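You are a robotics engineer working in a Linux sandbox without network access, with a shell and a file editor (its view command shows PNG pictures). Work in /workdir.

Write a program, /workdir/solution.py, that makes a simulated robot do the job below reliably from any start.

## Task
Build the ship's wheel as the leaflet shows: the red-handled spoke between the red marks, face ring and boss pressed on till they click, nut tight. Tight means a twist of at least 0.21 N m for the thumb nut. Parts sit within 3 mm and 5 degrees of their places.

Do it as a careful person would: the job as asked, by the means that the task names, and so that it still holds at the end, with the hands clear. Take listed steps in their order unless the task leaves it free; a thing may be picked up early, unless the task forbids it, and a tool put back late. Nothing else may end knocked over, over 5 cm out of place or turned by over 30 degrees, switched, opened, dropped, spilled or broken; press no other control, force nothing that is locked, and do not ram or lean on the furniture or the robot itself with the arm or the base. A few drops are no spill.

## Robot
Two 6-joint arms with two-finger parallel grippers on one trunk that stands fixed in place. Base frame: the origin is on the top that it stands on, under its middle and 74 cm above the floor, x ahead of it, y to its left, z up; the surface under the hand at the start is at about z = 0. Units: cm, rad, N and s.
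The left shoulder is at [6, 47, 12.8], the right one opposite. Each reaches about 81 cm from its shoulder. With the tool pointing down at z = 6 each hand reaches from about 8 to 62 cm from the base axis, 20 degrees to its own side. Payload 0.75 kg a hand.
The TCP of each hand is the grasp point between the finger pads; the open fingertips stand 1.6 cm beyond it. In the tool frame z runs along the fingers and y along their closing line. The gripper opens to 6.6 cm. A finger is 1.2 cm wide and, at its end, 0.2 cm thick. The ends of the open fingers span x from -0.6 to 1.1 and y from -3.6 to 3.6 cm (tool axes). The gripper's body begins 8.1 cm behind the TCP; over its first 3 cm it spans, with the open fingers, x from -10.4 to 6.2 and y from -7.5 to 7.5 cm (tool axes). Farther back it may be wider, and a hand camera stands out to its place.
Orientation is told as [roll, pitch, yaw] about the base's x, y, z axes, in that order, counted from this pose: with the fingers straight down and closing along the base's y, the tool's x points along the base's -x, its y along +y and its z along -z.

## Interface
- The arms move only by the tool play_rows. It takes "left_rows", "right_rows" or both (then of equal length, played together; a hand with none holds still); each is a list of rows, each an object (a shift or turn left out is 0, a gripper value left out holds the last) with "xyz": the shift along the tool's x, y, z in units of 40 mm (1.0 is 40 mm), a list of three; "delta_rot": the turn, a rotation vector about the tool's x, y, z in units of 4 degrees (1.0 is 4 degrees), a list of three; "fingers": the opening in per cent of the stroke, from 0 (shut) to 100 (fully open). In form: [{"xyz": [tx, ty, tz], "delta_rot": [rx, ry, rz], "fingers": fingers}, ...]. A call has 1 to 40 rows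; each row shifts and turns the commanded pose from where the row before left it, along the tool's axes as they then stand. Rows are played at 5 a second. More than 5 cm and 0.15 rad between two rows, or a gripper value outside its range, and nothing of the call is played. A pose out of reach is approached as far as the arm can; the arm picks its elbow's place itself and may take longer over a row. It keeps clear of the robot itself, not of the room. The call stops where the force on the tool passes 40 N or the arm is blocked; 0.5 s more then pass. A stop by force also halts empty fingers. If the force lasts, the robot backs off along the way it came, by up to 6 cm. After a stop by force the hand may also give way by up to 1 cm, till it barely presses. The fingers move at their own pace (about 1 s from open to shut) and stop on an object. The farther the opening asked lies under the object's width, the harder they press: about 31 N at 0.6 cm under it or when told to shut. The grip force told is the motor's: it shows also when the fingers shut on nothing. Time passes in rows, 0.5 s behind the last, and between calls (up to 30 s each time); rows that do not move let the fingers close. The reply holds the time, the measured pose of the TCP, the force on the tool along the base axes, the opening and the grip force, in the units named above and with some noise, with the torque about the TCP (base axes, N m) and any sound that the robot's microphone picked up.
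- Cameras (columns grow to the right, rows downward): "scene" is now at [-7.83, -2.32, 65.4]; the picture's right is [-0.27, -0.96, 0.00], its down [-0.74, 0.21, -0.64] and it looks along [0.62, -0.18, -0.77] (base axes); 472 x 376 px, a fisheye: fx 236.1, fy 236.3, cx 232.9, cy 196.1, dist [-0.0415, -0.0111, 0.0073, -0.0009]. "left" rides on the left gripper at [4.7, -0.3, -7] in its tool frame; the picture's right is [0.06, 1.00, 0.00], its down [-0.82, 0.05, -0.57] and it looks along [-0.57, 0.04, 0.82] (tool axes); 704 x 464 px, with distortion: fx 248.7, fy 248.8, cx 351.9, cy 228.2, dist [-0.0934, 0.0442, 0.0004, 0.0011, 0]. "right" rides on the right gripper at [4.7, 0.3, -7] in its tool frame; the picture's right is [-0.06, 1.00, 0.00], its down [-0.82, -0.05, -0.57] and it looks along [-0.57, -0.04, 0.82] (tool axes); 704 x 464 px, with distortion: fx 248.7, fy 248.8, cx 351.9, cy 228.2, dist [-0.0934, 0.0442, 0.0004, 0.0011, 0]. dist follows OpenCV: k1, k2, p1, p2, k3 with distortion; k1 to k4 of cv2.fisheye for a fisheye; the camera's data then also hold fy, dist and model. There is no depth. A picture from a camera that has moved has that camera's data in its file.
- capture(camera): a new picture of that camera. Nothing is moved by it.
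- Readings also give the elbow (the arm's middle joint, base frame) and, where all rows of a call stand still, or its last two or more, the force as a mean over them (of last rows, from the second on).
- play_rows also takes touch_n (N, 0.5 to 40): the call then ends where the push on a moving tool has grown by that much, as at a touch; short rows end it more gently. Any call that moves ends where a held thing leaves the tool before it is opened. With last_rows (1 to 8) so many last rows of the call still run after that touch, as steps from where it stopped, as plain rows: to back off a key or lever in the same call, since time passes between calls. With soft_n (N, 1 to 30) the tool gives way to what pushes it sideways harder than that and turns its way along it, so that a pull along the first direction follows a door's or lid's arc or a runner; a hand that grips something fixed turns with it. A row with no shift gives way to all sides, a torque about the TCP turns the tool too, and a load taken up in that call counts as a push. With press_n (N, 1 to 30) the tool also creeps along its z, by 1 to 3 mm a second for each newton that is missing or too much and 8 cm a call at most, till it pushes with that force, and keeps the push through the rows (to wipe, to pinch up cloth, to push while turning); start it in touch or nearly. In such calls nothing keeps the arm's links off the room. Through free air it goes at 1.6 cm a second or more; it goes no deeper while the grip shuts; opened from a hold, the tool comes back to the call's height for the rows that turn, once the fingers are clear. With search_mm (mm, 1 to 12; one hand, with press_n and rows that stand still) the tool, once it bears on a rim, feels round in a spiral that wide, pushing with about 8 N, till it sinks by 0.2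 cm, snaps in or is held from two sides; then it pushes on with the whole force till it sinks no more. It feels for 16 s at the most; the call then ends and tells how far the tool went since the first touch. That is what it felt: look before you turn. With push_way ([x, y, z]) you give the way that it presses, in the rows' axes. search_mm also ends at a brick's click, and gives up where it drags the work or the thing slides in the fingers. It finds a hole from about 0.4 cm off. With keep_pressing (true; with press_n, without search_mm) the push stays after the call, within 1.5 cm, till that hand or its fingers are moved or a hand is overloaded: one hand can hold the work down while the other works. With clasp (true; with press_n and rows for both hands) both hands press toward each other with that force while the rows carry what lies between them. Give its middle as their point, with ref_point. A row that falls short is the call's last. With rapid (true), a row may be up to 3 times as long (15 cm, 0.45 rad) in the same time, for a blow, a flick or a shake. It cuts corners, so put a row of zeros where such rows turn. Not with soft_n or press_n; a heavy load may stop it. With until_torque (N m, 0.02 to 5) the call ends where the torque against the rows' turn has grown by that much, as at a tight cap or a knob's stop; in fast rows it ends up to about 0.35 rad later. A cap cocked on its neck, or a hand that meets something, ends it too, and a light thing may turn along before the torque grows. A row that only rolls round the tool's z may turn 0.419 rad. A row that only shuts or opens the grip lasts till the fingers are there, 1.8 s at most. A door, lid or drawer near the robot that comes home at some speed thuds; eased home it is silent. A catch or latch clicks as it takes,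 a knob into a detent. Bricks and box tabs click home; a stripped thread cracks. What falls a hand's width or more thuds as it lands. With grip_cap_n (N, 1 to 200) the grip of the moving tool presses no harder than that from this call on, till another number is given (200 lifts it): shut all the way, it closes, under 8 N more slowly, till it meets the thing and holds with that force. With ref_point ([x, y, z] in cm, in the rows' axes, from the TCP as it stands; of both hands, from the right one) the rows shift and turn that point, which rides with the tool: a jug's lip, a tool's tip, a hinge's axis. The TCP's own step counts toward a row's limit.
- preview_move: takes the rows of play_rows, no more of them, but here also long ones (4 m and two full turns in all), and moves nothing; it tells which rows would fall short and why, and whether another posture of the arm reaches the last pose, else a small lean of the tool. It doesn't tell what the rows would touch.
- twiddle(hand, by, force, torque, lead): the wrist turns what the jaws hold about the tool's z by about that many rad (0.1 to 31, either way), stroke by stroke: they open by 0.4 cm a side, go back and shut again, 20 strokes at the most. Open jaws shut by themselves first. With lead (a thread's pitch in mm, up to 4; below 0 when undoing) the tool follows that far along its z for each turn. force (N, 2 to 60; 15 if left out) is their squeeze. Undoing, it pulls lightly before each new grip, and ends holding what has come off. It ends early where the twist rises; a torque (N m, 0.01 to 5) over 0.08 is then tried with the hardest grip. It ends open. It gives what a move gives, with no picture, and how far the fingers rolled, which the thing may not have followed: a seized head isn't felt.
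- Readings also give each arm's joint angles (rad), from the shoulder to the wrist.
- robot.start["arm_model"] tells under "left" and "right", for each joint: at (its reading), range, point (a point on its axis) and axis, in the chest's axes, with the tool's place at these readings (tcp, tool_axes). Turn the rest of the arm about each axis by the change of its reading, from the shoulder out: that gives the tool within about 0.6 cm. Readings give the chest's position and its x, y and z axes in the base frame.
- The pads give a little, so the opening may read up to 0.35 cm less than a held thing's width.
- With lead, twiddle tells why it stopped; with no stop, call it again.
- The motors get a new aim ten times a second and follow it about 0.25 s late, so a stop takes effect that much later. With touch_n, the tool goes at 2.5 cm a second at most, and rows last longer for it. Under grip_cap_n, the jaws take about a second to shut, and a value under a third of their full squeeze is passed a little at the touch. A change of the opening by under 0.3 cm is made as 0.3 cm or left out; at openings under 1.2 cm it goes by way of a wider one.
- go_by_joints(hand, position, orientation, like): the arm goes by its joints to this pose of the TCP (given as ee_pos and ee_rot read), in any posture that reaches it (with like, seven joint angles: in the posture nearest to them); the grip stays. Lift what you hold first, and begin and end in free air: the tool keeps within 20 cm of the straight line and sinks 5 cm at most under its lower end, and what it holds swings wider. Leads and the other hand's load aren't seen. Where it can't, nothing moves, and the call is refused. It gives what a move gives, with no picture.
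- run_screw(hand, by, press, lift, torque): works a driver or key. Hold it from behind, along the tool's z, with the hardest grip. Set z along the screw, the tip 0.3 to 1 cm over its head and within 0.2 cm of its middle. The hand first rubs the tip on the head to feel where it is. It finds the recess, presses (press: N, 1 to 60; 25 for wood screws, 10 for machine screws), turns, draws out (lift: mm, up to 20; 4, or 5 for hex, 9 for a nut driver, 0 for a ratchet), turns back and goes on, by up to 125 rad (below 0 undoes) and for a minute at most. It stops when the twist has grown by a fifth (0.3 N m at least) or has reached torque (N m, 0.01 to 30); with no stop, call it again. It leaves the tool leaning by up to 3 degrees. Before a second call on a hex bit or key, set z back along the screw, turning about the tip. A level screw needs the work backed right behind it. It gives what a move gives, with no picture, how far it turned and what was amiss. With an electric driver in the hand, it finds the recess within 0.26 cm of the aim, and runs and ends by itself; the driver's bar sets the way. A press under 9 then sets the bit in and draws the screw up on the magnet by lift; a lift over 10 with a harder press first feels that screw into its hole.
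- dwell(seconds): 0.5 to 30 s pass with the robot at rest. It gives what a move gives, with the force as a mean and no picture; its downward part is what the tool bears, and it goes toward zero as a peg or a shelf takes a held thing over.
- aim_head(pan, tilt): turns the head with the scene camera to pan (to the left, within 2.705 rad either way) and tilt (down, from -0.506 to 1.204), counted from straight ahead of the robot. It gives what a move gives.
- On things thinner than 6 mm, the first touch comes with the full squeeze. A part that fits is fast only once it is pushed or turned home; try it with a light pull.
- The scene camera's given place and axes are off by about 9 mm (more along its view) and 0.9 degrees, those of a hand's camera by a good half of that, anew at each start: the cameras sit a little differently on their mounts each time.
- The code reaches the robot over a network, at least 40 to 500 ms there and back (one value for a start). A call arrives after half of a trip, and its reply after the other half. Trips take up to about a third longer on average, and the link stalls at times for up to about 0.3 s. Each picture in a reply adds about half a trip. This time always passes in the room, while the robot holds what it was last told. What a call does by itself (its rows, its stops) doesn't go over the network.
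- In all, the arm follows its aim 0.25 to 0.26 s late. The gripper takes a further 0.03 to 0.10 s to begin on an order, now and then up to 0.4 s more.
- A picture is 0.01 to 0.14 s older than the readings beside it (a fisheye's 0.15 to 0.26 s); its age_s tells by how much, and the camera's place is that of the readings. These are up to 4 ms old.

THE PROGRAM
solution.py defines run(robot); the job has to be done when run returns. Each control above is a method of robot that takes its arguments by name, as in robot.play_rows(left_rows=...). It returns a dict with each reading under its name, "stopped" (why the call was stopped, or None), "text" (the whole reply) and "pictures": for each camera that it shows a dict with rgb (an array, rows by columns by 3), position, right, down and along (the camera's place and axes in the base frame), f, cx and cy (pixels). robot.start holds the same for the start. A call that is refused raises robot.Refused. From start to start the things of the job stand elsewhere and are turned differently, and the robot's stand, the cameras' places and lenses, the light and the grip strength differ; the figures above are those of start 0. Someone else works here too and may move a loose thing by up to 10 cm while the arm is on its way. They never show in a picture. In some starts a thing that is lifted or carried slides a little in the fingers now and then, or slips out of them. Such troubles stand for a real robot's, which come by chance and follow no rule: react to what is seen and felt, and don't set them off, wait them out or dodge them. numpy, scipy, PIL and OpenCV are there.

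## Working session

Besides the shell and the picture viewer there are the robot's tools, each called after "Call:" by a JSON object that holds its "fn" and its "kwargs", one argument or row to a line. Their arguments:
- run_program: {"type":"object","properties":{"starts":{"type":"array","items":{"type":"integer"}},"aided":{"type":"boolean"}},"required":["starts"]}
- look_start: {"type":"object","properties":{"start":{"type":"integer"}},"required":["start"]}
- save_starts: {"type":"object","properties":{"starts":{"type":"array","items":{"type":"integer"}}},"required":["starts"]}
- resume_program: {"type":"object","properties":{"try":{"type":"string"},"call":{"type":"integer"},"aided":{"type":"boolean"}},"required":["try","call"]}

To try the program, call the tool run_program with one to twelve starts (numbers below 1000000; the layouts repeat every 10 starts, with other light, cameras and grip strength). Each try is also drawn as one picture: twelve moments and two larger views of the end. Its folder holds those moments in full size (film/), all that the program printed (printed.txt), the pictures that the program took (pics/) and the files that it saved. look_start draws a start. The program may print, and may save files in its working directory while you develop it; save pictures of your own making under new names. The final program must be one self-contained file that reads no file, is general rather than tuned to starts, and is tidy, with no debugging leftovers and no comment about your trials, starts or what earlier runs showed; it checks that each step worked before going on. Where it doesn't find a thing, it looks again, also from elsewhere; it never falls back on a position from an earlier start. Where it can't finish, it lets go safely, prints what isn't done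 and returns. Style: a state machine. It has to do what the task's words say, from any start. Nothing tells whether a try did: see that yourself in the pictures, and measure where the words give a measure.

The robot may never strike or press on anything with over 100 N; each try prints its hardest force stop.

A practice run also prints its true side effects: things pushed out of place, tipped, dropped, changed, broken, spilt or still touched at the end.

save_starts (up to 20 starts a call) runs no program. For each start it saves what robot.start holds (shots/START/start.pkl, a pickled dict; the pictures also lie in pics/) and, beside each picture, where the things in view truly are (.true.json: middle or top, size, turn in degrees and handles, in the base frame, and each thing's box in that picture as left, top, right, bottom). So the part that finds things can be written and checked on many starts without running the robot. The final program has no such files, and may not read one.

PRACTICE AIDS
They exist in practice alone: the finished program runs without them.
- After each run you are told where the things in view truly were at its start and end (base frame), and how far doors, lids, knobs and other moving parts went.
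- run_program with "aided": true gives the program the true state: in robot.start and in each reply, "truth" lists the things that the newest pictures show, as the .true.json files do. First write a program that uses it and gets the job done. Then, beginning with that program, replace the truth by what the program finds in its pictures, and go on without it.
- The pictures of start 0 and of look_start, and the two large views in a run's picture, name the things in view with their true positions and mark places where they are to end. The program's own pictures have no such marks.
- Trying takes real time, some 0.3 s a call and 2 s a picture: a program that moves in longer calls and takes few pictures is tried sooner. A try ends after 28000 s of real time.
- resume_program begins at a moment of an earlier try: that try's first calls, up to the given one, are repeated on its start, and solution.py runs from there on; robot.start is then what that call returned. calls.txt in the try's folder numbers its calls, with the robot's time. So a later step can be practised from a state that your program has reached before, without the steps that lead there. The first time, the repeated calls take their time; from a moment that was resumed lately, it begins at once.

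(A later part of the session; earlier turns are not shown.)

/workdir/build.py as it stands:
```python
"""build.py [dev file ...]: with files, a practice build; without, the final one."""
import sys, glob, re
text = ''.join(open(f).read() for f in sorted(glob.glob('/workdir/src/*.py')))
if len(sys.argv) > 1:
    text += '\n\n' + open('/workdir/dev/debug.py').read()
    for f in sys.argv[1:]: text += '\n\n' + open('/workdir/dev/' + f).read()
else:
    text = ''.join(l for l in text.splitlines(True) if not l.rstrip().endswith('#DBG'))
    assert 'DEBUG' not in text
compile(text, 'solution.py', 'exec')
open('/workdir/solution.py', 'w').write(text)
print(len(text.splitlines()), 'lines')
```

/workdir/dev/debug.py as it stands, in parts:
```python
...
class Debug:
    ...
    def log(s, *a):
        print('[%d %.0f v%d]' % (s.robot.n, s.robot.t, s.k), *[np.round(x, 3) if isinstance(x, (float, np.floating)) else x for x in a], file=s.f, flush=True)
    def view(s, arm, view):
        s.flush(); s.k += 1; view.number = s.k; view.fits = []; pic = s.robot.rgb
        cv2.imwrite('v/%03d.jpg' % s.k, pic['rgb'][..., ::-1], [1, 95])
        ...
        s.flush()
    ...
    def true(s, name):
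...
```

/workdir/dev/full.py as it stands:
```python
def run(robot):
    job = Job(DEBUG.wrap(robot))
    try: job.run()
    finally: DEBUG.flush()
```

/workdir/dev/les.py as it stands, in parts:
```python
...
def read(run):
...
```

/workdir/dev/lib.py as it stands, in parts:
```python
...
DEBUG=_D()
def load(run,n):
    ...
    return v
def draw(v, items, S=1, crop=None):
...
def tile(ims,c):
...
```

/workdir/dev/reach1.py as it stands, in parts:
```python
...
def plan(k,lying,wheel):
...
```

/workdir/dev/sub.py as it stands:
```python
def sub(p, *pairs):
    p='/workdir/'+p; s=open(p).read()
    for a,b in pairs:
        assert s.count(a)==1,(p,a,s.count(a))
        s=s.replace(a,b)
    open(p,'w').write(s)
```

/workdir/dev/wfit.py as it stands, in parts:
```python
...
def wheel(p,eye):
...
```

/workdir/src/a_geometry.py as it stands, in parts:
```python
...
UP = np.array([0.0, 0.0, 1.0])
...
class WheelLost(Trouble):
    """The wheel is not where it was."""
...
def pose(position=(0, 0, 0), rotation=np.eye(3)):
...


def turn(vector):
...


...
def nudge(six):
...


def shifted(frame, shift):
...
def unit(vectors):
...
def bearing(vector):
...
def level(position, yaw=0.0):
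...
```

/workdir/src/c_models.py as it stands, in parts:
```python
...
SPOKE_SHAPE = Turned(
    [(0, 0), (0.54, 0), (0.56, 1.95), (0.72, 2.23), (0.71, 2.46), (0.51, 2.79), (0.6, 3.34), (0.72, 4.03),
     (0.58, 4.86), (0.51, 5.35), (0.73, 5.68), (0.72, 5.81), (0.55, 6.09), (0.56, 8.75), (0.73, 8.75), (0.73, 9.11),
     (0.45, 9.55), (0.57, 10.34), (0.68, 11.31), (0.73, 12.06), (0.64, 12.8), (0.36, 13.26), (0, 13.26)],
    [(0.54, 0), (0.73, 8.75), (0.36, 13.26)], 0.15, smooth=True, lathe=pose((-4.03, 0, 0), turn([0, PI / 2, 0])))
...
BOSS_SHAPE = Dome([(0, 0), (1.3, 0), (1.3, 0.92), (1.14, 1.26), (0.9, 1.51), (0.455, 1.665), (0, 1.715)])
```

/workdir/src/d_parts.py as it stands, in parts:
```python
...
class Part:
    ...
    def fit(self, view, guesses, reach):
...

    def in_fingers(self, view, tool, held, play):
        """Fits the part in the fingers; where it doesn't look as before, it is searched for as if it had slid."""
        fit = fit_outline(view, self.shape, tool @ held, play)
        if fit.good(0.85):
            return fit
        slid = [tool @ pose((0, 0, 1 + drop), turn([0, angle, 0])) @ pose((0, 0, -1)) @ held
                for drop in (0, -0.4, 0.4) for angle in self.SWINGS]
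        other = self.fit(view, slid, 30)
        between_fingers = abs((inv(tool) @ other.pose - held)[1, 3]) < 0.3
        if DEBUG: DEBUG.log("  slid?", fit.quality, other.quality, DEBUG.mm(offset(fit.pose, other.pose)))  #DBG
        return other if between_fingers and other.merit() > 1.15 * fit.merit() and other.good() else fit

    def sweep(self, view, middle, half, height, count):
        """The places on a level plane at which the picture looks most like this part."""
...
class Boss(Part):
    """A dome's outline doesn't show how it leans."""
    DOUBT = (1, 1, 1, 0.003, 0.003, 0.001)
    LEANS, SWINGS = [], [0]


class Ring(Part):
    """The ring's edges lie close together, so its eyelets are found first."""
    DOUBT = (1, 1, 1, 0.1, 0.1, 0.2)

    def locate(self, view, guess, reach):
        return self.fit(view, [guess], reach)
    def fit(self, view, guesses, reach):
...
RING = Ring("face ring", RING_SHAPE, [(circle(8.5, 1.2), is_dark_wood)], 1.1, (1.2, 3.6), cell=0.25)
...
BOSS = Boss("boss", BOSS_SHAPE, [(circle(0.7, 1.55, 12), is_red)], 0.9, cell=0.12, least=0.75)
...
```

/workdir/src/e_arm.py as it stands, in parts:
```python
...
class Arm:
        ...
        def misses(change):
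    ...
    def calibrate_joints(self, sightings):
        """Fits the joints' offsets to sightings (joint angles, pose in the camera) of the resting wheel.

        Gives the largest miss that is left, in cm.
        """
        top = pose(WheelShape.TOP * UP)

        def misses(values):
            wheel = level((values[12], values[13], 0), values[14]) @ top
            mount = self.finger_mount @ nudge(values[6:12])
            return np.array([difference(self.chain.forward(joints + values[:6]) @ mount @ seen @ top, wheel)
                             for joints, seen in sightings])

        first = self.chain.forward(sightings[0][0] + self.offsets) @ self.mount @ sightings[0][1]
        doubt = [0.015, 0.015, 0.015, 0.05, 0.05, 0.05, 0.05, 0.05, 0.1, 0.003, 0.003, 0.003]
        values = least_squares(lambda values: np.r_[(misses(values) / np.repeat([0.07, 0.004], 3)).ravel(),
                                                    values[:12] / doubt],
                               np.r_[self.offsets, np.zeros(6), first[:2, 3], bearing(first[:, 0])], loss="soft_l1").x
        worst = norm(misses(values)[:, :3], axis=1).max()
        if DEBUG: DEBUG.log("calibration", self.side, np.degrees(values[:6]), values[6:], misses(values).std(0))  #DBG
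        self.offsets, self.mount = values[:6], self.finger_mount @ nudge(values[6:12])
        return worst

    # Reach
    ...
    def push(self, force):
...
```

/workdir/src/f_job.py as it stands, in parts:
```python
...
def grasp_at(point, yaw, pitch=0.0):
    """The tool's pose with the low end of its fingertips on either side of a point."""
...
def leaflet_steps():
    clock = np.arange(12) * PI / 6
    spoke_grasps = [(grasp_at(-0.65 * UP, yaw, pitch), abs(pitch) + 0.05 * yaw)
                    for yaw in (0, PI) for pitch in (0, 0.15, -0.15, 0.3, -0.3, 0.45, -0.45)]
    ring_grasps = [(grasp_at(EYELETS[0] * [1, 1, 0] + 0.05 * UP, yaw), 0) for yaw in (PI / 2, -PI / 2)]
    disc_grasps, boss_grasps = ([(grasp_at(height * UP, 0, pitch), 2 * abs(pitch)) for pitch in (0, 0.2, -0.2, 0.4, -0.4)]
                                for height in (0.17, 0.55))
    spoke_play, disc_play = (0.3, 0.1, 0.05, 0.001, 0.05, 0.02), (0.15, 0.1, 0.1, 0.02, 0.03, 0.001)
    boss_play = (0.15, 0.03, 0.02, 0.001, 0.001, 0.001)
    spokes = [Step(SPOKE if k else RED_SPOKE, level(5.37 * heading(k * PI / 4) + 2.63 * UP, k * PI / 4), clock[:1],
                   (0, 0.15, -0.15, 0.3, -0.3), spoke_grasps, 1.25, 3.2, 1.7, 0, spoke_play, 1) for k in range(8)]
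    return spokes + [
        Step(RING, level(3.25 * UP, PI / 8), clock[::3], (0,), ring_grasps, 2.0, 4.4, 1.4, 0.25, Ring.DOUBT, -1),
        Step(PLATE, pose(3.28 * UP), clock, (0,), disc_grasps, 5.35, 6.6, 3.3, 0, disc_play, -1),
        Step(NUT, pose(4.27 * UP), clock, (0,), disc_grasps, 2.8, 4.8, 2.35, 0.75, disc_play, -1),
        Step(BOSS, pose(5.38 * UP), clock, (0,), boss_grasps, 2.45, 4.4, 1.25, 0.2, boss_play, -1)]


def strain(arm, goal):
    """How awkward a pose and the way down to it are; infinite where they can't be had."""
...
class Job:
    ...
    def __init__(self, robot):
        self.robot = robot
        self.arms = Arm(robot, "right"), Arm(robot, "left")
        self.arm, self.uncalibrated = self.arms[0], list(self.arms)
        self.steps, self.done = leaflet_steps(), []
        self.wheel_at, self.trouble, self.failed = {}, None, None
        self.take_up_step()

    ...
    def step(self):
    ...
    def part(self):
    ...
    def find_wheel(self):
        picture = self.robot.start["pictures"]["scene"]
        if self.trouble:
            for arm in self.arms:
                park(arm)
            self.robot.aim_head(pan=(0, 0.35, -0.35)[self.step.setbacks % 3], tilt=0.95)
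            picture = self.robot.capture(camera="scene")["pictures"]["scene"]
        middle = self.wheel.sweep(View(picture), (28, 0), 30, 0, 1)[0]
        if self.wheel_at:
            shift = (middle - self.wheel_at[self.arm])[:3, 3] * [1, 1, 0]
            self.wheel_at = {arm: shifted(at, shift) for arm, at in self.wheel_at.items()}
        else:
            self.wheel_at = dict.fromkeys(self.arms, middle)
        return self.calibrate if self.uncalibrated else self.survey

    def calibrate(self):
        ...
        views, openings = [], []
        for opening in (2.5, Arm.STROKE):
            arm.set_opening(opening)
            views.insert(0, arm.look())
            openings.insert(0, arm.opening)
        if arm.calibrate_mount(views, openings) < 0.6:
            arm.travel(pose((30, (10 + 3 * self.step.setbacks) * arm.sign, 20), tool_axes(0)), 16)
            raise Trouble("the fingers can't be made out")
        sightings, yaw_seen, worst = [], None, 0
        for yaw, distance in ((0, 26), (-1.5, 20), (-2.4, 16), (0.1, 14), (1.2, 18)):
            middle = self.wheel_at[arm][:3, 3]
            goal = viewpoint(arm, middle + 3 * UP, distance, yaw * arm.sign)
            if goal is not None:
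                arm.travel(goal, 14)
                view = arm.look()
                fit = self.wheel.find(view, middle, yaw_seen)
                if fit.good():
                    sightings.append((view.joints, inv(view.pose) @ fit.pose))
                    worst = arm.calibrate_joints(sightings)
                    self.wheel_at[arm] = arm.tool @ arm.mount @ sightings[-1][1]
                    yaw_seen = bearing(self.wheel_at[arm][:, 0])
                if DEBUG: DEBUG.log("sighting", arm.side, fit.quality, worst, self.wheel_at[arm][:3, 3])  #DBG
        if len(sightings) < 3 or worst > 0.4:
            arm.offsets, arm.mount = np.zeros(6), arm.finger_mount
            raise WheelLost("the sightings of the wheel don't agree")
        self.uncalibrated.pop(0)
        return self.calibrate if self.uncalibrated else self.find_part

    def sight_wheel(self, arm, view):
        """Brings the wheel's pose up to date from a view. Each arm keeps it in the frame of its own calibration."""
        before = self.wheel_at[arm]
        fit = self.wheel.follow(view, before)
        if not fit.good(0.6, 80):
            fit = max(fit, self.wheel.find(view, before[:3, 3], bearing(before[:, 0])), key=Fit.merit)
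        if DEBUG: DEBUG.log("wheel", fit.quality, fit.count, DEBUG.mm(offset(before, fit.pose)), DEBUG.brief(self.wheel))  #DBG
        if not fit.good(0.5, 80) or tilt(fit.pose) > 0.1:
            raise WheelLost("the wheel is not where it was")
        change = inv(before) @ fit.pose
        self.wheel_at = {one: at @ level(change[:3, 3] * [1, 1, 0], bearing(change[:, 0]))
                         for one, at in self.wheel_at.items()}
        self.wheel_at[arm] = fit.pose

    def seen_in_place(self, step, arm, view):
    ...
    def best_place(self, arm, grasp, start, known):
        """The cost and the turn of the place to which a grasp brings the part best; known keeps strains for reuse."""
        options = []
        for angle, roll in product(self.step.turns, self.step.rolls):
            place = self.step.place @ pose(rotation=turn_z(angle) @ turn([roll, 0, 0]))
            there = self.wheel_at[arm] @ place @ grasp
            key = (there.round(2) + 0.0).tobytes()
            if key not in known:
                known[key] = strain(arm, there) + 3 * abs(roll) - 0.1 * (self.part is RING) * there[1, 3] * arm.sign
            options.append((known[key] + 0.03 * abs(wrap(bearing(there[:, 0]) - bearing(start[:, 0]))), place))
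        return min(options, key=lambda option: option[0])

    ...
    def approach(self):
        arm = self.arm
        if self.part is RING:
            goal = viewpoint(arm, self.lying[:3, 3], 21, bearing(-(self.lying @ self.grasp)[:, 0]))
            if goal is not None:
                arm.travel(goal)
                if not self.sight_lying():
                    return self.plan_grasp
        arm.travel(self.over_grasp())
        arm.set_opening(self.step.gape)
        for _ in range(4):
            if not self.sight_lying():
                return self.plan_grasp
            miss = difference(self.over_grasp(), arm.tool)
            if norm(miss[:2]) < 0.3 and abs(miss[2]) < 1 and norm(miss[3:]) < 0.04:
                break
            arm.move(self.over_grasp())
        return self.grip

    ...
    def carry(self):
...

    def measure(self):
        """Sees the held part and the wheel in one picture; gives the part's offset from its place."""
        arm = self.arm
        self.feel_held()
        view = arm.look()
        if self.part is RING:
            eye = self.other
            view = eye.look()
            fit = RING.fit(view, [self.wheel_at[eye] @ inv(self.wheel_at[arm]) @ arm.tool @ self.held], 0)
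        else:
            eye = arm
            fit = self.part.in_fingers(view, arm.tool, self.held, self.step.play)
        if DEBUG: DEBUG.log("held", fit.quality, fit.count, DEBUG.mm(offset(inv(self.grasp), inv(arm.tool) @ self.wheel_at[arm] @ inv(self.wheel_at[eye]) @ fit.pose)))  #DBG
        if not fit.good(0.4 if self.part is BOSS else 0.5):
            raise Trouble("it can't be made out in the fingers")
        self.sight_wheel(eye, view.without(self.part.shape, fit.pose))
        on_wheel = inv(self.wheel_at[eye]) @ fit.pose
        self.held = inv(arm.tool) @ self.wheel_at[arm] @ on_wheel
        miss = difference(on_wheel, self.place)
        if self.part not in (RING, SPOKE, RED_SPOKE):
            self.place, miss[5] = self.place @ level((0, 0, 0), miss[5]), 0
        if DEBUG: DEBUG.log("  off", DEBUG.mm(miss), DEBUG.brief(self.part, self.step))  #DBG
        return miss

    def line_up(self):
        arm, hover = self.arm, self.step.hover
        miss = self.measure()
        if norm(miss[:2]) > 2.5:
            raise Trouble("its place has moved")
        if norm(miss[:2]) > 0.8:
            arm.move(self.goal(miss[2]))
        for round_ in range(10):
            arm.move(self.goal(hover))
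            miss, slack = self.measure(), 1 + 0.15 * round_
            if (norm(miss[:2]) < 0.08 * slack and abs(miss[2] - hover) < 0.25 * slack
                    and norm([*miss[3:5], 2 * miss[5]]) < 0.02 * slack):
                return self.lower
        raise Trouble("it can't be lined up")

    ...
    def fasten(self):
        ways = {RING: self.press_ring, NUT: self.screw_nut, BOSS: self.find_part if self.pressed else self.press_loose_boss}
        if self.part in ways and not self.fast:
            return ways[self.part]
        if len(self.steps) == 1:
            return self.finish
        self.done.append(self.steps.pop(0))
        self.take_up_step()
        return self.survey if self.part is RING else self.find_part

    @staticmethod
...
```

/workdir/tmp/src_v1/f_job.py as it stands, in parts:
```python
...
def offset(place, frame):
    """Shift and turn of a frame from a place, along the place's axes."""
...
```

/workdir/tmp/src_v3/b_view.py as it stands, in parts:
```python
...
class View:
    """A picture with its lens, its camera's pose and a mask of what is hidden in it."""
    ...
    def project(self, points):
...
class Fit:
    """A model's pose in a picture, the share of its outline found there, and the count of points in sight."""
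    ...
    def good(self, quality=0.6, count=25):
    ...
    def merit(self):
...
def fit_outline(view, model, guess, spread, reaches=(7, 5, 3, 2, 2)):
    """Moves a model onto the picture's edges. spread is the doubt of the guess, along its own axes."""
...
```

```bash
cd /workdir && export OMP_NUM_THREADS=1 && cat > dev/bshow.py <<'E'
exec(open('/workdir/dev/lib.py').read())
ims=[]
for run,n in (('025_20',116),('025_20',117),('025_20',118),('025_38',120),('025_38',121),('025_38',122),('025_39',120),('025_43',119)):
    v=load(run,n); old=[f for f in v.old if f[0]=='Dome']; f=old[0]; c=v.project(carry(f[1],[(0,0,.8)]))[0]
    ims.append(draw(v,[(BOSS_SHAPE,f[1])],2,(c[0],c[1],75)))
tile(ims,4)
E
python3 dev/bshow.py
```

```text
(no output)
```

View /workdir/tmp/m.png

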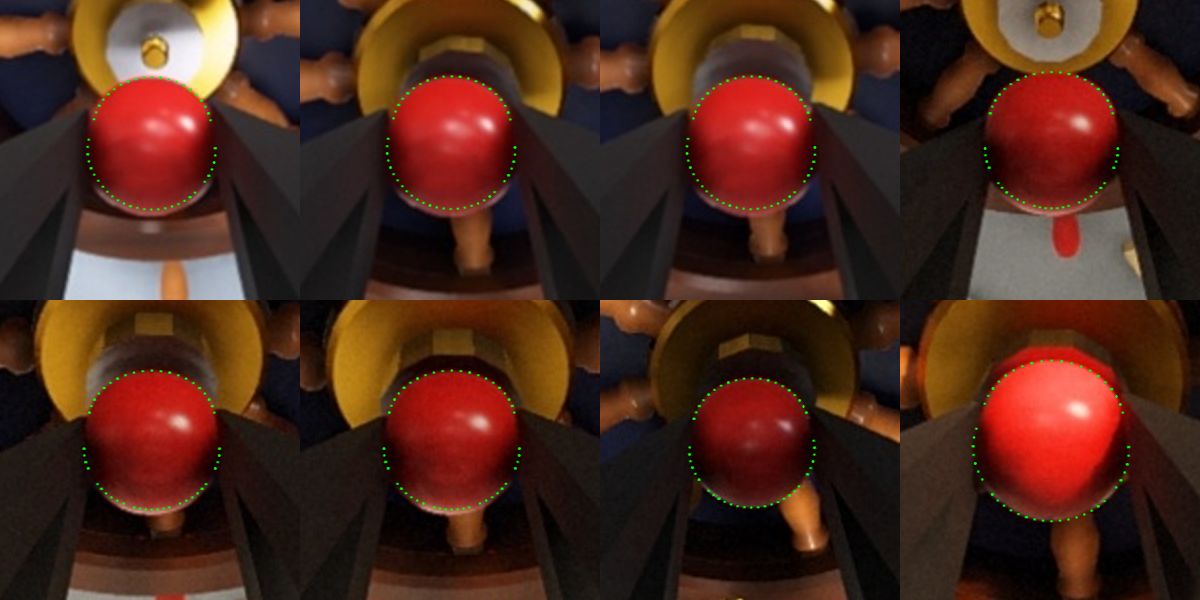

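```bash
cd /workdir && export OMP_NUM_THREADS=1 && grep -B14 -A3 "TROUBLE it can't be made out" runs/025_start20/log.txt | head -19 | cut -c1-150;  grep -B14 -A3 "TROUBLE it can't be made out" runs/025_start39/log.txt | head -19 | cut -c1-150; grep -B8 -A6 "TROUBLE it is out of reach" runs/025_start39/log.txt | cut -c1-190; python3 - <<'E'
exec(open('/workdir/dev/lib.py').read())
ims=[]
for run,n in (('025_20',36),('025_20',37),('025_39',63),('025_39',64)):
    v=load(run,n); old=[f for f in v.old if f[0]=='Turned']; f=old[0]
    ims.append(draw(v,[(SPOKE_SHAPE,f[1])],1)[:,130:580])
tile(ims,4)
E
```

```text
[258 352 v34] gripped 1.26 [-0.3  0.   0.3  0.  -0.2 -0.1]
[260 354 v34] == carry spoke 9 left
[268 364 v34] == line_up spoke 9 left
[269 364 v35]   slid? 0.58 0.586 [ 0.2 -0.  -0.5  0.  -0.3  0. ]
[269 364 v35] held 0.58 181 [ 0.5  0.   0.2  0.   1.1 -0.2]
[269 364 v35] wheel 0.905 338 [-0.1 -0.7  0.2 -0.2 -0.1  0.1] T[21.1, -0.9, 3.1] 152/0
[269 364 v35]   off [-0.4  1.4 49.2 -0.9 -0.5 -0.3] T[7.8, 2.2, 7.4] -73/90
[273 368 v36]   slid? 0.656 0.591 [ 0.4 -0.2 -2.5  0.   0.8 -0.2]
[273 368 v36] held 0.656 180 [ 0.9  0.  -0.   0.   1.3 -0.1]
[273 368 v36] wheel 0.823 293 [-0.4  0.4  0.6 -0.  -0.  -0. ] T[21.1, -0.9, 3.1] 152/0
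[273 368 v36]   off [-0.1 -0.2 15.7 -0.4 -0.1 -0.1] T[7.5, 2.2, 4.2] -73/89
[273 368 v36] == lower spoke 9 left
[277 372 v37]   slid? 0.461 0.489 [ 1.2 -0.  -1.3  0.  -0.4  0. ]
[277 372 v37] held 0.461 180 [ 0.6  0.1 -0.2  0.   2.  -0.4]
[277 372 v37] !! TROUBLE it can't be made out in the fingers
[278 372 v37]    truth [([21.1, -0.9, 3.1], 152.0, 0), ([30.3, 27.0, 2.3], -87.0, 90), ([30.5, 23.2, 2.3], -87.0, 90), ([29.2, 49.8, 2.3], -87.0, 90),
[278 372 v37] == recover spoke 9 left
[279 374 v37] == carry spoke 9 left
--
[437 528 v61] gripped 1.22 [-0.3  0.  -0.4 -0.1 -0.1  0.1]
[439 530 v61] == carry spoke 6 left
[447 539 v61] == line_up spoke 6 left
[448 539 v62]   slid? 0.652 0.674 [ 0.  -0.1  0.8 -0.   0.9  0.1]
[448 539 v62] held 0.652 184 [-0.5  0.1 -0.2 -0.1 -0.2 -0.1]
[448 539 v62] wheel 0.829 316 [ 0.5  1.1  0.8  0.2 -0.4  0. ] T[25.5, 0.2, 3.1] 33/0
[448 539 v62]   off [ 0.7 -0.2 49.4 -0.4  0.3 -0.1] T[6.6, 4.3, 7.6] -57/90
[452 542 v63]   slid? 0.701 0.718 [-0.1 -0.   0.6 -0.   0.6  0.1]
[452 542 v63] held 0.701 184 [-0.4 -0.   0.1 -0.1  0.2 -0.1]
[452 542 v63] wheel 0.772 267 [ 0.   0.   0.1 -0.1  0.1 -0.2] T[25.5, 0.2, 3.1] 33/0
[452 542 v63]   off [ 0.4 -0.3 16.9  0.2  0.2  0.2] T[6.6, 4.3, 4.3] -57/90
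[452 542 v63] == lower spoke 6 left
[457 546 v64]   slid? 0.457 0.454 [-0. -0.  0. -0.  0.  0.]
[457 546 v64] held 0.457 184 [-0.3  0.   0.2 -0.1  0.5 -0.2]
[457 546 v64] !! TROUBLE it can't be made out in the fingers
[458 546 v64]    truth [([25.5, 0.2, 3.1], 33.0, 0), ([29.0, 28.8, 2.3], -102.0, 90), ([29.8, -6.4, 2.6], -147.0, 90), ([33.2, -1.5, 2.6], -102.0, 90)
[458 546 v64] == recover spoke 6 left
[459 547 v64] == carry spoke 6 left
[296 366 v43] == release spoke 9 left
[301 372 v43] == check spoke 9 left
[302 372 v44] wheel 0.852 325 [-0.4 -0.2 -0.6  0.1  0.2 -0. ] T[25.5, 0.2, 3.1] 33/0
[302 372 v44] in place? spoke 0.678 236 [-0.5 -0.7 -0.2  0.   1.2  0.2] T[-1.7, -7.6, 2.6] 168/90
[302 372 v44] == fasten spoke 9 left
[302 372 v44] == find_part spoke 8 left
[310 382 v45] found [(0.83, [31.9, 52.7, 1.4]), (0.69, [28.6, 37.3, 1.7])]
[310 382 v45] == plan_grasp spoke 8 left
[310 382 v45] !! TROUBLE it is out of reach
[311 382 v45]    truth [([25.5, 0.2, 3.1], 33.0, 0), ([29.0, 28.8, 2.3], -102.0, 90), ([28.2, 25.1, 2.3], -102.0, 90), ([33.7, 51.1, 2.3], -102.0, 90), ([17.8, 1.8, 2.6], 78.0, 90), ([18.9, 
[311 382 v45] == recover spoke 8 left
[311 382 v45] == find_part spoke 8 left
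[317 395 v46] found [(0.71, [32.0, 52.6, 0.4]), (0.6, [28.4, 37.2, 1.8]), (0.79, [25.9, 25.7, 1.5])]
[317 395 v46] == plan_grasp spoke 8 left
[317 395 v46] grasp left 0.202 [ 0.146 -0.034 -0.989] 0.0
```

View /workdir/tmp/m.png

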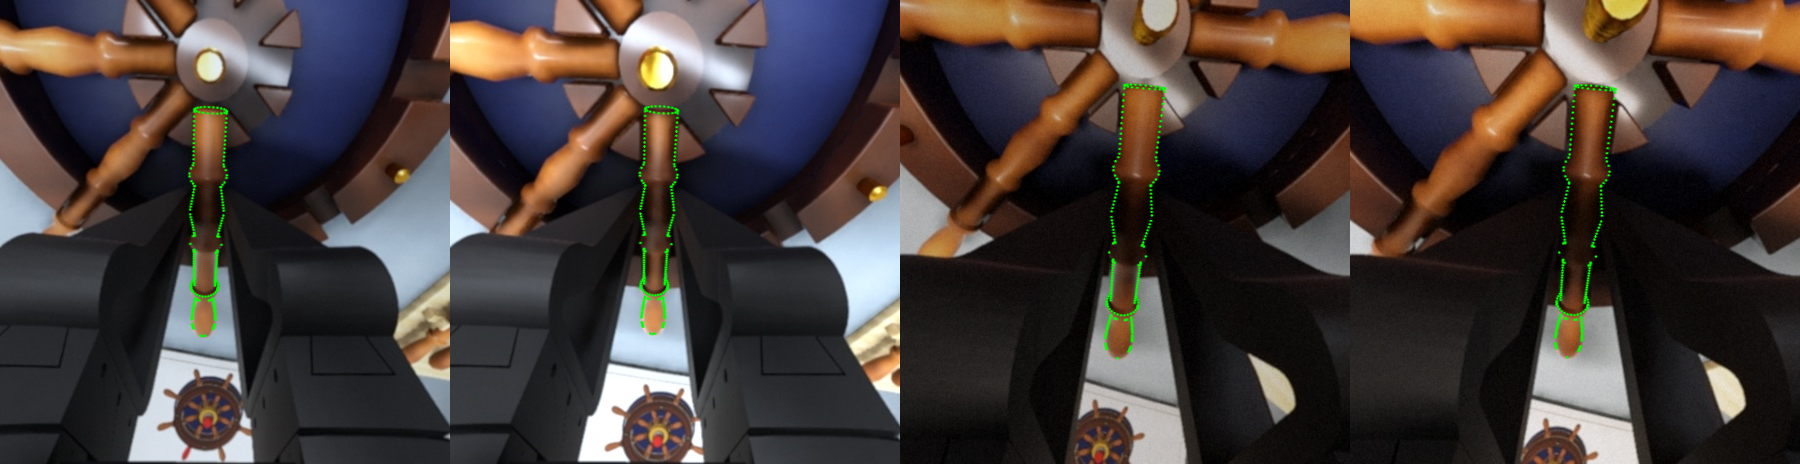

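```bash
cd /workdir && export OMP_NUM_THREADS=1 && python3 - <<'E'
import json,glob,numpy as np
for s in range(20):
    T=json.load(open(glob.glob(f'shots/{s}/pics/*scene*.true.json')[0]))['things']
    sp=[(np.array(t['centre'][:2])-2.55*np.array([np.cos(np.radians(t['yaw']+90)),np.sin(np.radians(t['yaw']+90))]),t['yaw']) for t in T if 'spoke' in t['name']]
    m=max(sp,key=lambda x:x[0][1]); print(s,len(sp),m[0].round(1),m[1], [ (t['centre'][:2]) for t in T if t['name'] in('red boss','thumb nut','hub plate')])
E
grep -A4 "found.*5[0-9]\.[0-9], [0-9.]*\]" runs/025_start39/log.txt | grep "found\|grasp \|lying" | cut -c1-170 | tail -22; grep -n "gripped" -B3 runs/025_start39/log.txt | grep "lying" | cut -c1-100
```

```text
0 8 [26.7 49.7] -87.0 [[28.6, -31.7], [33.8, -47.0], [24.9, -49.0]]
1 8 [34.9 49.9] -91.0 [[31.7, -29.7], [35.6, -46.4], [28.2, -45.6]]
2 8 [34.4 50. ] -93.0 [[29.5, -29.3], [37.7, -43.3], [29.0, -45.5]]
3 8 [29.3 45.9] -81.0 [[20.1, -49.1], [35.2, -46.1], [26.2, -45.8]]
4 8 [27.8 50.1] -90.0 [[32.1, -21.4], [39.6, -38.9], [32.0, -38.7]]
5 8 [35.7 48.3] -98.0 [[41.1, -17.8], [34.6, -45.0], [25.6, -45.6]]
6 8 [30.2 49.3] -89.0 [[31.0, -31.2], [34.5, -46.9], [25.5, -46.3]]
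7 8 [27.9 51.6] -98.0 [[23.7, -44.7], [39.7, -42.4], [32.1, -41.2]]
8 8 [30.9 49.2] -100.0 [[30.9, -33.2], [35.9, -48.6], [26.3, -47.2]]
9 8 [31.2 51.6] -102.0 [[29.2, -32.1], [34.0, -47.6], [25.0, -47.7]]
10 8 [26.7 49.7] -87.0 [[28.6, -31.7], [33.8, -47.0], [24.9, -49.0]]
11 8 [34.9 49.9] -91.0 [[31.7, -29.7], [35.6, -46.4], [28.2, -45.6]]
12 8 [34.4 50. ] -93.0 [[29.5, -29.3], [37.7, -43.3], [29.0, -45.5]]
13 8 [29.3 45.9] -81.0 [[20.1, -49.1], [35.2, -46.1], [26.2, -45.8]]
14 8 [27.8 50.1] -90.0 [[32.1, -21.4], [39.6, -38.9], [32.0, -38.7]]
15 8 [35.7 48.3] -98.0 [[41.1, -17.8], [34.6, -45.0], [25.6, -45.6]]
16 8 [30.2 49.3] -89.0 [[31.0, -31.2], [34.5, -46.9], [25.5, -46.3]]
17 8 [27.9 51.6] -98.0 [[23.7, -44.7], [39.7, -42.4], [32.1, -41.2]]
18 8 [30.9 49.2] -100.0 [[30.9, -33.2], [35.9, -48.6], [26.3, -47.2]]
19 8 [31.2 51.6] -102.0 [[29.2, -32.1], [34.0, -47.6], [25.0, -47.7]]
[149 198 v22] found [(0.82, [31.1, 48.7, 1.5]), (0.75, [30.3, 44.9, 1.5]), (0.77, [29.4, 41.1, 1.7]), (0.81, [32.0, 52.4, 1.8])]
[149 198 v22] == plan_grasp spoke 11 left
[149 198 v22] grasp left 0.166 [ 0. -0. -1.] 0.0
[156 209 v23] lying 0.868 235 [30.93  48.293  2.302] [-0.8 -4.7  7.7 -0.   1.   0.9]
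[201 262 v29] found [(0.77, [29.4, 41.1, 1.7]), (0.84, [30.3, 44.9, 1.6]), (0.83, [32.0, 52.5, 1.5]), (0.7, [28.6, 37.3, 1.8])]
[201 262 v29] == plan_grasp spoke 10 left
[201 262 v29] grasp left 0.114 [-0.  0. -1.] 0.0
[208 272 v30] lying 0.869 236 [30.157 44.557  2.348] [-0.2 -3.5  7.9 -0.   1.1  0.2]
[256 324 v37] found [(0.81, [29.4, 41.0, 1.6]), (0.83, [32.0, 52.3, 1.9]), (0.69, [28.6, 37.2, 1.8])]
[256 324 v37] == plan_grasp spoke 9 left
[256 324 v37] grasp left 0.081 [ 0.  0. -1.] 0.0
[263 336 v38] lying 0.814 236 [29.433 40.81   2.299] [ 0.8 -2.1  6.9 -0.   0.9  0.2]
[310 382 v45] found [(0.83, [31.9, 52.7, 1.4]), (0.69, [28.6, 37.3, 1.7])]
[310 382 v45] == plan_grasp spoke 8 left
[317 395 v46] found [(0.71, [32.0, 52.6, 0.4]), (0.6, [28.4, 37.2, 1.8]), (0.79, [25.9, 25.7, 1.5])]
[317 395 v46] == plan_grasp spoke 8 left
[317 395 v46] grasp left 0.202 [ 0.146 -0.034 -0.989] 0.0
[324 408 v47] lying 0.84 231 [26.499 25.814  2.198] [ 5.9  2.7  6.7 -0.   0.5  0.3]
[369 451 v53] found [(0.8, [31.9, 52.8, 1.1]), (0.74, [28.6, 37.2, 1.8])]
[369 451 v53] == plan_grasp spoke 7 left
[369 451 v53] grasp left 2.848 [-0.289  0.063 -0.955] 0.0
[376 462 v54] lying 0.895 228 [31.679 52.     2.176] [-0.7 -8.  10.7  0.   0.6 -0.4]
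29-[101 136 v16] lying 0.75 236 [27.956 33.314  2.223] [ 3.3 -0.4  7.2 -0.   0.6 -0.3]
30-[104 139 v17] lying 0.818 236 [27.913 33.326  2.263] [-0.4  0.   0.4  0.   0.9  0. ]
58-[156 209 v23] lying 0.868 235 [30.93  48.293  2.302] [-0.8 -4.7  7.7 -0.   1.   0.9]
59-[159 211 v24] lying 0.907 236 [30.95  48.278  2.27 ] [ 0.2 -0.1 -0.3 -0.   0.9  0. ]
87-[208 272 v30] lying 0.869 236 [30.157 44.557  2.348] [-0.2 -3.5  7.9 -0.   1.1  0.2]
88-[211 274 v31] lying 0.873 236 [30.205 44.53   2.255] [ 0.5 -0.2 -0.9  0.   0.9  0.1]
120-[263 336 v38] lying 0.814 236 [29.433 40.81   2.299] [ 0.8 -2.1  6.9 -0.   0.9  0.2]
121-[266 338 v39] lying 0.856 236 [29.445 40.806  2.289] [ 0.1 -0.  -0.1 -0.   0.9 -0. ]
159-[324 408 v47] lying 0.84 231 [26.499 25.814  2.198] [ 5.9  2.7  6.7 -0.   0.5  0.3]
160-[327 411 v48] lying 0.831 231 [26.487 25.828  2.233] [-0.1  0.1  0.3 -0.   0.4  0. ]
188-[376 462 v54] lying 0.895 228 [31.679 52.     2.176] [-0.7 -8.  10.7  0.   0.6 -0.4]
189-[379 464 v55] lying 0.895 228 [31.705 51.982  2.196] [ 0.3 -0.1  0.2 -0.   0.9  0.2]
217-[429 520 v61] lying 0.814 236 [28.687 37.065  2.288] [ 1.3 -1.9  4.6  0.   0.9 -0.1]
263-[510 600 v72] lying 0.801 236 [27.15  29.579  2.262] [ 1.   0.3  1.9 -0.   0.7  0.3]
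309-[575 664 v81] lying 0.819 458 [ 28.285 -32.911   1.538] [-0.7  0.8  0.6  0.1 -0.   0.1]
310-[582 670 v82] lying 0.926 230 [ 28.212 -32.908   1.528] [-0.3 -0.7 -0.1 -0.  -0.  -0. ]
344-[677 770 v93] lying 0.818 296 [ 28.884 -32.074   0.912] [ 2.5 -0.3  0.8  0.9 -4.1 -0. ]
345-[680 773 v94] lying 0.848 297 [ 28.86  -32.089   0.874] [-0.2  0.2 -0.4 -0.9  0.8  0. ]
374-[731 825 v101] lying 0.839 143 [ 33.671 -47.483   0.821] [1.  2.7 2.1 0.5 0.1 0. ]
426-[879 1032 v117] lying 1.0 64 [ 24.765 -47.684   0.661] [ 2.   2.   2.2  0.  -0.  -0. ]
427-[882 1034 v118] lying 1.0 64 [ 24.763 -47.657   0.645] [ 0.1  0.2 -0.2 -0.  -0.   0. ]
```

```bash
cd /workdir && cp -r src tmp/src_v4 && python3 - <<'E'
exec(open('/workdir/dev/sub.py').read())
sub('src/f_job.py',
('''    spoke_grasps = [(grasp_at(-0.65 * UP, yaw, pitch), abs(pitch) + 0.05 * yaw)
                    for yaw in (0, PI) for pitch in (0, 0.15, -0.15, 0.3, -0.3, 0.45, -0.45)]
''','''    rolls = (0, 0.15, -0.15, 0.3, -0.3)
    spoke_grasps = [(pose(rotation=turn([roll, 0, 0])) @ grasp_at(-0.65 * UP, yaw, pitch), abs(pitch) + 0.05 * yaw)
                    for roll, yaw, pitch in product(rolls, (0, PI), rolls + (0.45, -0.45))]
'''),
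('''                   (0, 0.15, -0.15, 0.3, -0.3), spoke_grasps, 1.25''','''                   rolls, spoke_grasps, 1.25'''),
("boss_play = (0.15, 0.03, 0.02, 0.001, 0.001, 0.001)","boss_play = (0.15, 0.03, 0.1, 0.001, 0.001, 0.001)"),
('''                known[key] = strain(arm, there) + 3 * abs(roll) - 0.1 * (self.part is RING) * there[1, 3] * arm.sign
''','''                known[key] = strain(arm, there) + 3 * abs(there[2, 1]) - 0.1 * (self.part is RING) * there[1, 3] * arm.sign
'''),
('''        middle = self.wheel.sweep(View(picture), (28, 0), 30, 0, 1)[0]
        if self.wheel_at:
            shift = (middle - self.wheel_at[self.arm])[:3, 3] * [1, 1, 0]
            self.wheel_at = {arm: shifted(at, shift) for arm, at in self.wheel_at.items()}
        else:
            self.wheel_at = dict.fromkeys(self.arms, middle)
        return self.calibrate if self.uncalibrated else self.survey
''','''        middle = self.wheel.sweep(View(picture), (28, 0), 30, 0, 1)[0][:3, 3]
        self.note_wheel(self.arm, level(middle, bearing(self.wheel_at[self.arm][:, 0])))
        return self.calibrate if self.uncalibrated else self.survey

    def note_wheel(self, arm, frame):
        """The arms' calibrations differ a little, so each keeps the wheel's pose as it saw it, until the wheel moves."""
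        change = offset(self.wheel_at[arm], frame)
        moved_away = norm(change[:2]) > 2 or abs(change[5]) > 0.1
        self.wheel_at.update(dict.fromkeys(self.arms if moved_away else [arm], frame))
'''),
("self.wheel_at, self.trouble, self.failed = {}, None, None","self.wheel_at, self.trouble, self.failed = dict.fromkeys(self.arms, pose()), None, None"),
('''        sightings, yaw_seen, worst = [], None, 0
''','''        sightings, yaw_seen, arm.offsets = [], None, np.zeros(6)
'''),
('''                    worst = arm.calibrate_joints(sightings)
                    self.wheel_at[arm] = arm.tool @ arm.mount @ sightings[-1][1]
''','''                    if not arm.calibrate_joints(sightings):
                        raise WheelLost("the sightings of the wheel don't agree")
                    self.note_wheel(arm, arm.tool @ arm.mount @ sightings[-1][1])
'''),
('''arm.side, fit.quality, worst, self.wheel_at[arm][:3, 3])''','''arm.side, fit.quality, self.wheel_at[arm][:3, 3])'''),
('''        if len(sightings) < 3 or worst > 0.4:
            arm.offsets, arm.mount = np.zeros(6), arm.finger_mount
            raise WheelLost("the sightings of the wheel don't agree")
''','''        if len(sightings) < 3:
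            raise WheelLost("the wheel can't be made out")
'''),
('''        """Brings the wheel's pose up to date from a view. Each arm keeps it in the frame of its own calibration."""
''',''),
('''        change = inv(before) @ fit.pose
        self.wheel_at = {one: at @ level(change[:3, 3] * [1, 1, 0], bearing(change[:, 0]))
                         for one, at in self.wheel_at.items()}
        self.wheel_at[arm] = fit.pose
''','''        self.note_wheel(arm, fit.pose)
'''),
('''        return self.survey if self.part is RING else self.find_part
''','''        if self.part is RING:
            self.arm = self.other
            return self.survey
        return self.find_part
'''),
('''    def measure(self):''','''    def measure(self, least=0.45):'''),
('''self.part.in_fingers(view, arm.tool, self.held, self.step.play)''','''self.part.in_fingers(view, arm.tool, self.held, self.grasp, self.step.play)'''),
('''        if not fit.good(0.4 if self.part is BOSS else 0.5):''','''        if not fit.good(least):'''),
('''            miss = self.measure()
            if miss[2] > height + 0.2:
                arm.push(4)
                miss = self.measure()
''','''            miss = self.measure(0.3)
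            if miss[2] > height + 0.2:
                arm.push(4)
                miss = self.measure(0.3)
'''),
)
sub('src/e_arm.py',
('''        """Fits the joints' offsets to sightings (joint angles, pose in the camera) of the resting wheel.

        Gives the largest miss that is left, in cm.
        """''','''        """Fits the joints' offsets to sightings (joint angles, pose in the camera) of the wheel, if these agree."""'''),
('''        worst = norm(misses(values)[:, :3], axis=1).max()
''','''        agree = norm(misses(values)[:, :3], axis=1).max() < 0.4 and np.abs(values[:3]).max() < 0.05
'''),
('''        self.offsets, self.mount = values[:6], self.finger_mount @ nudge(values[6:12])
        return worst
''','''        if agree:
            self.offsets, self.mount = values[:6], self.finger_mount @ nudge(values[6:12])
        return agree
'''))
sub('src/d_parts.py',
('''    def in_fingers(self, view, tool, held, play):
        """Fits the part in the fingers; where it doesn't look as before, it is searched for as if it had slid."""
''','''    def in_fingers(self, view, tool, held, grasp, play):
        """Fits the part in the fingers; where it doesn't look as before, it is searched for as if it had slid."""
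        def pinched(frame):
            slip = carry(inv(frame) @ tool, UP) - carry(grasp, UP)
            return abs(slip[2]) < 0.65 and abs((inv(tool) @ frame - held)[1, 3]) < 0.3

'''),
('''        other = self.fit(view, slid, 30)
        between_fingers = abs((inv(tool) @ other.pose - held)[1, 3]) < 0.3
''','''        others = [self.fit(view, slid, 30)] + [fit_outline(view, self.shape, tool @ shifted(held, drop * UP), play)
                                               for drop in (-0.3, 0.3)]
        other = max((one for one in others if pinched(one.pose)), key=Fit.merit, default=fit)
'''),
('''        return other if between_fingers and other.merit() > 1.15 * fit.merit() and other.good() else fit
''','''        return other if other.good(max(0.6, fit.quality + 0.1), 0.7 * fit.count) else fit
'''))
E
grep -h "calibration" runs/02[345]_*/log.txt | awk '{gsub(/[][]/," "); print}' | awk '{m=0; for(i=6;i<=8;i++){a=$i<0?-$i:$i; if(a>m)m=a}; print m}' | sort -g | tail -8
```

```text
0.56
0.608
0.674
0.687
0.815
18.214
19.406
19.584
```

```bash
cd /workdir && python3 - <<'E'
import glob,re,numpy as np
for f in sorted(glob.glob('runs/0[12]*/log.txt')):
    last={}
    for l in open(f):
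        m=re.search(r'calibration (\w+) \[.*?\] \[(.*?)\]',l)
        if m: last[m[1]]=np.array(m[2].split(),float)[-3:]
    if len(last)==2: print(f[5:16],(last['left']-last['right']).round(2),end='; ')
E
```

```text
011_start1/ [-1.48 -0.77 -0.04]; 011_start13 [-1.    0.8  -0.01]; 012_start1/ [-1.5  -0.76 -0.04]; 012_start13 [-0.94  0.79 -0.01]; 013_start1/ [-1.5  -0.77 -0.04]; 013_start19 [ 1.25  0.14 -0.01]; 014_start22 [ 0.6   0.35 -0.02]; 014_start23 [-0.96  0.68 -0.  ]; 014_start24 [ 1.12  0.31 -0.01]; 014_start25 [ 0.46 -0.16 -0.03]; 014_start26 [-0.77  0.4  -0.  ]; 014_start27 [-1.02  0.01 -0.02]; 015_start20 [-0.41 -0.38 -0.02]; 015_start21 [-1.64 -0.6  -0.03]; 015_start28 [ 0.63  0.82 -0.02]; 015_start29 [ 1.14  0.13 -0.02]; 015_start33 [-0.9  0.7  0. ]; 015_start34 [ 1.07  0.17 -0.01]; 023_start20 [-0.39 -0.41 -0.03]; 023_start28 [ 0.62  0.81 -0.02]; 023_start33 [-0.89  0.79 -0.  ]; 024_start20 [-0.42 -0.36 -0.02]; 024_start32 [ 0.56  0.19 -0.02]; 024_start34 [ 1.03  0.17 -0.02]; 024_start35 [ 0.35 -0.21 -0.02]; 024_start36 [-0.82  0.42  0.  ]; 024_start37 [-0.91 -0.03 -0.02]; 025_start20 [-0.42 -0.35 -0.03]; 025_start38 [ 0.68  0.73 -0.02]; 025_start39 [ 1.24  0.15 -0.02]; 025_start41 [-1.49 -0.78 -0.03]; 025_start43 [-0.92  0.73  0.01]; 025_start44 [ 0.97  0.09 -0.  ]; 
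```

```bash
cd /workdir && export OMP_NUM_THREADS=1 OPENBLAS_NUM_THREADS=1 && sed -i 's/moved_away = norm(change\[:2\]) > 2 or abs(change\[5\]) > 0.1/moved_away = norm(change[:2]) > 3.5 or abs(change[5]) > 0.15/' src/f_job.py && python3 build.py full.py && cat > dev/reach3.py <<'E'
exec(open('/workdir/dev/reach1.py').read().split("if __name__")[0])
W=level((24.2,.2,0),.3)
for y in (35,50,52,53,55):
    t=time.time(); print(y,plan(3,level((31,y,2.3),-.2),W),round(time.time()-t,1))
E
python3 dev/reach3.py; python3 - <<'E'
exec(open('/workdir/dev/lib.py').read())
steps=leaflet_steps(); st=steps[-1]
for run,ns,g,h0 in (('025_20',(116,117,118),0,0),('025_38',(120,121,122),3,0),('025_41',(113,114,115),0,0)):
    held=None
    for n in ns:
        v=load(run,n)
        if held is None: 
            f=[f for f in v.old if f[0]=='Dome'][0][1]; held=inv(v.tool)@f; grasp=inv(held)
        fit=BOSS.in_fingers(v,v.tool,held,grasp,st.play) if 0 else None
        DEBUG.mm=lambda six: np.r_[six[:3] * 10, np.degrees(six[3:])].round(1)
        fit=BOSS.in_fingers(v,v.tool,held,grasp,st.play); held=inv(v.tool)@fit.pose
        print(run,n,round(fit.quality,2),DEBUG.mm(offset(inv(grasp),held)))
E
```

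```text
1751 lines
35 ('l', np.float64(0.01), array([ 0.,  0., -1.]), np.float64(-0.2), np.float64(0.16), array([ 0.,  0., -1.]), array([10.64, 44.77, 42.96])) 4.4
50 ('l', np.float64(0.14), array([-0.15,  0.03, -0.99]), np.float64(-0.2), np.float64(0.15), array([ 0.13, -0.07, -0.99]), array([11.76, 47.48, 42.84])) 4.8
52 ('l', np.float64(0.0), array([ 0.06,  0.29, -0.96]), np.float64(-0.2), np.float64(0.16), array([-0., -0., -1.]), array([ 8.39, 46.89, 43.3 ])) 3.8
53 ('l', np.float64(0.2), array([-0.23,  0.34, -0.91]), np.float64(-0.11), np.float64(0.14), array([ 0.26, -0.14, -0.96]), array([14.5 , 46.7 , 42.19])) 2.9
55 ('l', np.float64(1.8), array([-0.23,  0.34, -0.91]), np.float64(-0.11), np.float64(0.14), array([ 0.26, -0.14, -0.96]), array([14.5 , 47.27, 42.19])) 1.9
  slid? 0.8292682926829268 0.918918918918919 [-1.6  0.   4.1 -0.   0.  -0. ]
025_20 116 0.83 [-0.3 -0.   0.6  0.   0.   0. ]
  slid? 0.8048780487804879 0.9459459459459459 [-1.6  0.2  4.1  0.  -0.   0. ]
025_20 117 0.95 [-2.4  0.2  5.4  0.   0.  -0. ]
025_20 118 0.95 [-2.4  0.2  5.3  0.   0.  -0. ]
025_38 120 0.98 [-0.8  0.1  1.2 -0.   0.   0. ]
  slid? 0.6363636363636364 1.0 [-1.1  0.1  2.   0.  -0.  -0. ]
025_38 121 1.0 [-2.5  0.2  4.3 -0.  -0.   0. ]
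025_38 122 0.98 [-2.7  0.2  4.5 -0.  -0.   0. ]
025_41 113 0.93 [-0.2 -0.   0.6  0.   0.   0. ]
025_41 114 0.86 [-0.6  0.   1.3 -0.   0.   0. ]
  slid? 0.6428571428571429 0.9024390243902439 [-0.9  0.1  2.6 -0.  -0.   0. ]
025_41 115 0.9 [-1.7  0.2  4.3 -0.   0.   0. ]
```

```bash
cd /workdir && export OMP_NUM_THREADS=1 OPENBLAS_NUM_THREADS=1 && python3 - <<'E'
exec(open('/workdir/dev/sub.py').read())
sub('src/d_parts.py',
('''    LEANS, SWINGS = [], [0]
''','''    LEANS, SWINGS = [], [0]

    def in_fingers(self, view, tool, held, grasp, play):
        """The glossy foot shows a second edge; of two outlines that fit, the outer one is true."""
        fit = super().in_fingers(view, tool, held, grasp, play)
        outer = fit_outline(view, self.shape, shifted(fit.pose, 0.4 * unit(view.eye - fit.pose[:3, 3])), self.DOUBT, (3, 2, 2))
        return outer if outer.good(max(0.8, fit.quality - 0.1)) else fit
'''))
E
cat > dev/bossfit2.py <<'E'
exec(open('/workdir/dev/bossfit.py').read().split("if __name__")[0])
DEBUG.log=lambda *a:None; DEBUG.mm=lambda a:a
st=leaflet_steps()[-1]
for dz in (-.45,-.27,0,.2):
    out=[]
    for name,n,kind,v,g in cases:
        if kind!='held': continue
        held=inv(v.tool)@shifted(g,(dz+.05)*UP)
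        f=BOSS.in_fingers(v,v.tool,held,inv(held),st.play)
        d=(f.pose-g)[:3,3]; look=unit((g[:3,3]-v.eye)*[1,1,0])
        out.append((10*d[2]-.5,10*d@look,f.quality))
    out=np.array(out); print(dz,out.mean(0),out.std(0),out.min(0),out.max(0))
E
python3 dev/bossfit2.py
```

```text
-0.45 [-0.06 -0.44  0.94] [0.49 0.48 0.05] [-0.84 -1.32  0.82] [1.6  0.63 1.  ]
-0.27 [-0.07 -0.43  0.94] [0.57 0.51 0.04] [-1.99 -1.31  0.84] [1.6  1.24 1.  ]
0 [-0.02 -0.45  0.94] [0.49 0.46 0.04] [-0.85 -1.32  0.85] [1.6  0.48 1.  ]
0.2 [ 0.22 -0.61  0.94] [1.26 0.91 0.04] [-0.84 -5.75  0.79] [7.63 0.41 1.  ]
```

```bash
cd /workdir && python3 build.py full.py
```

```text
1757 lines
```

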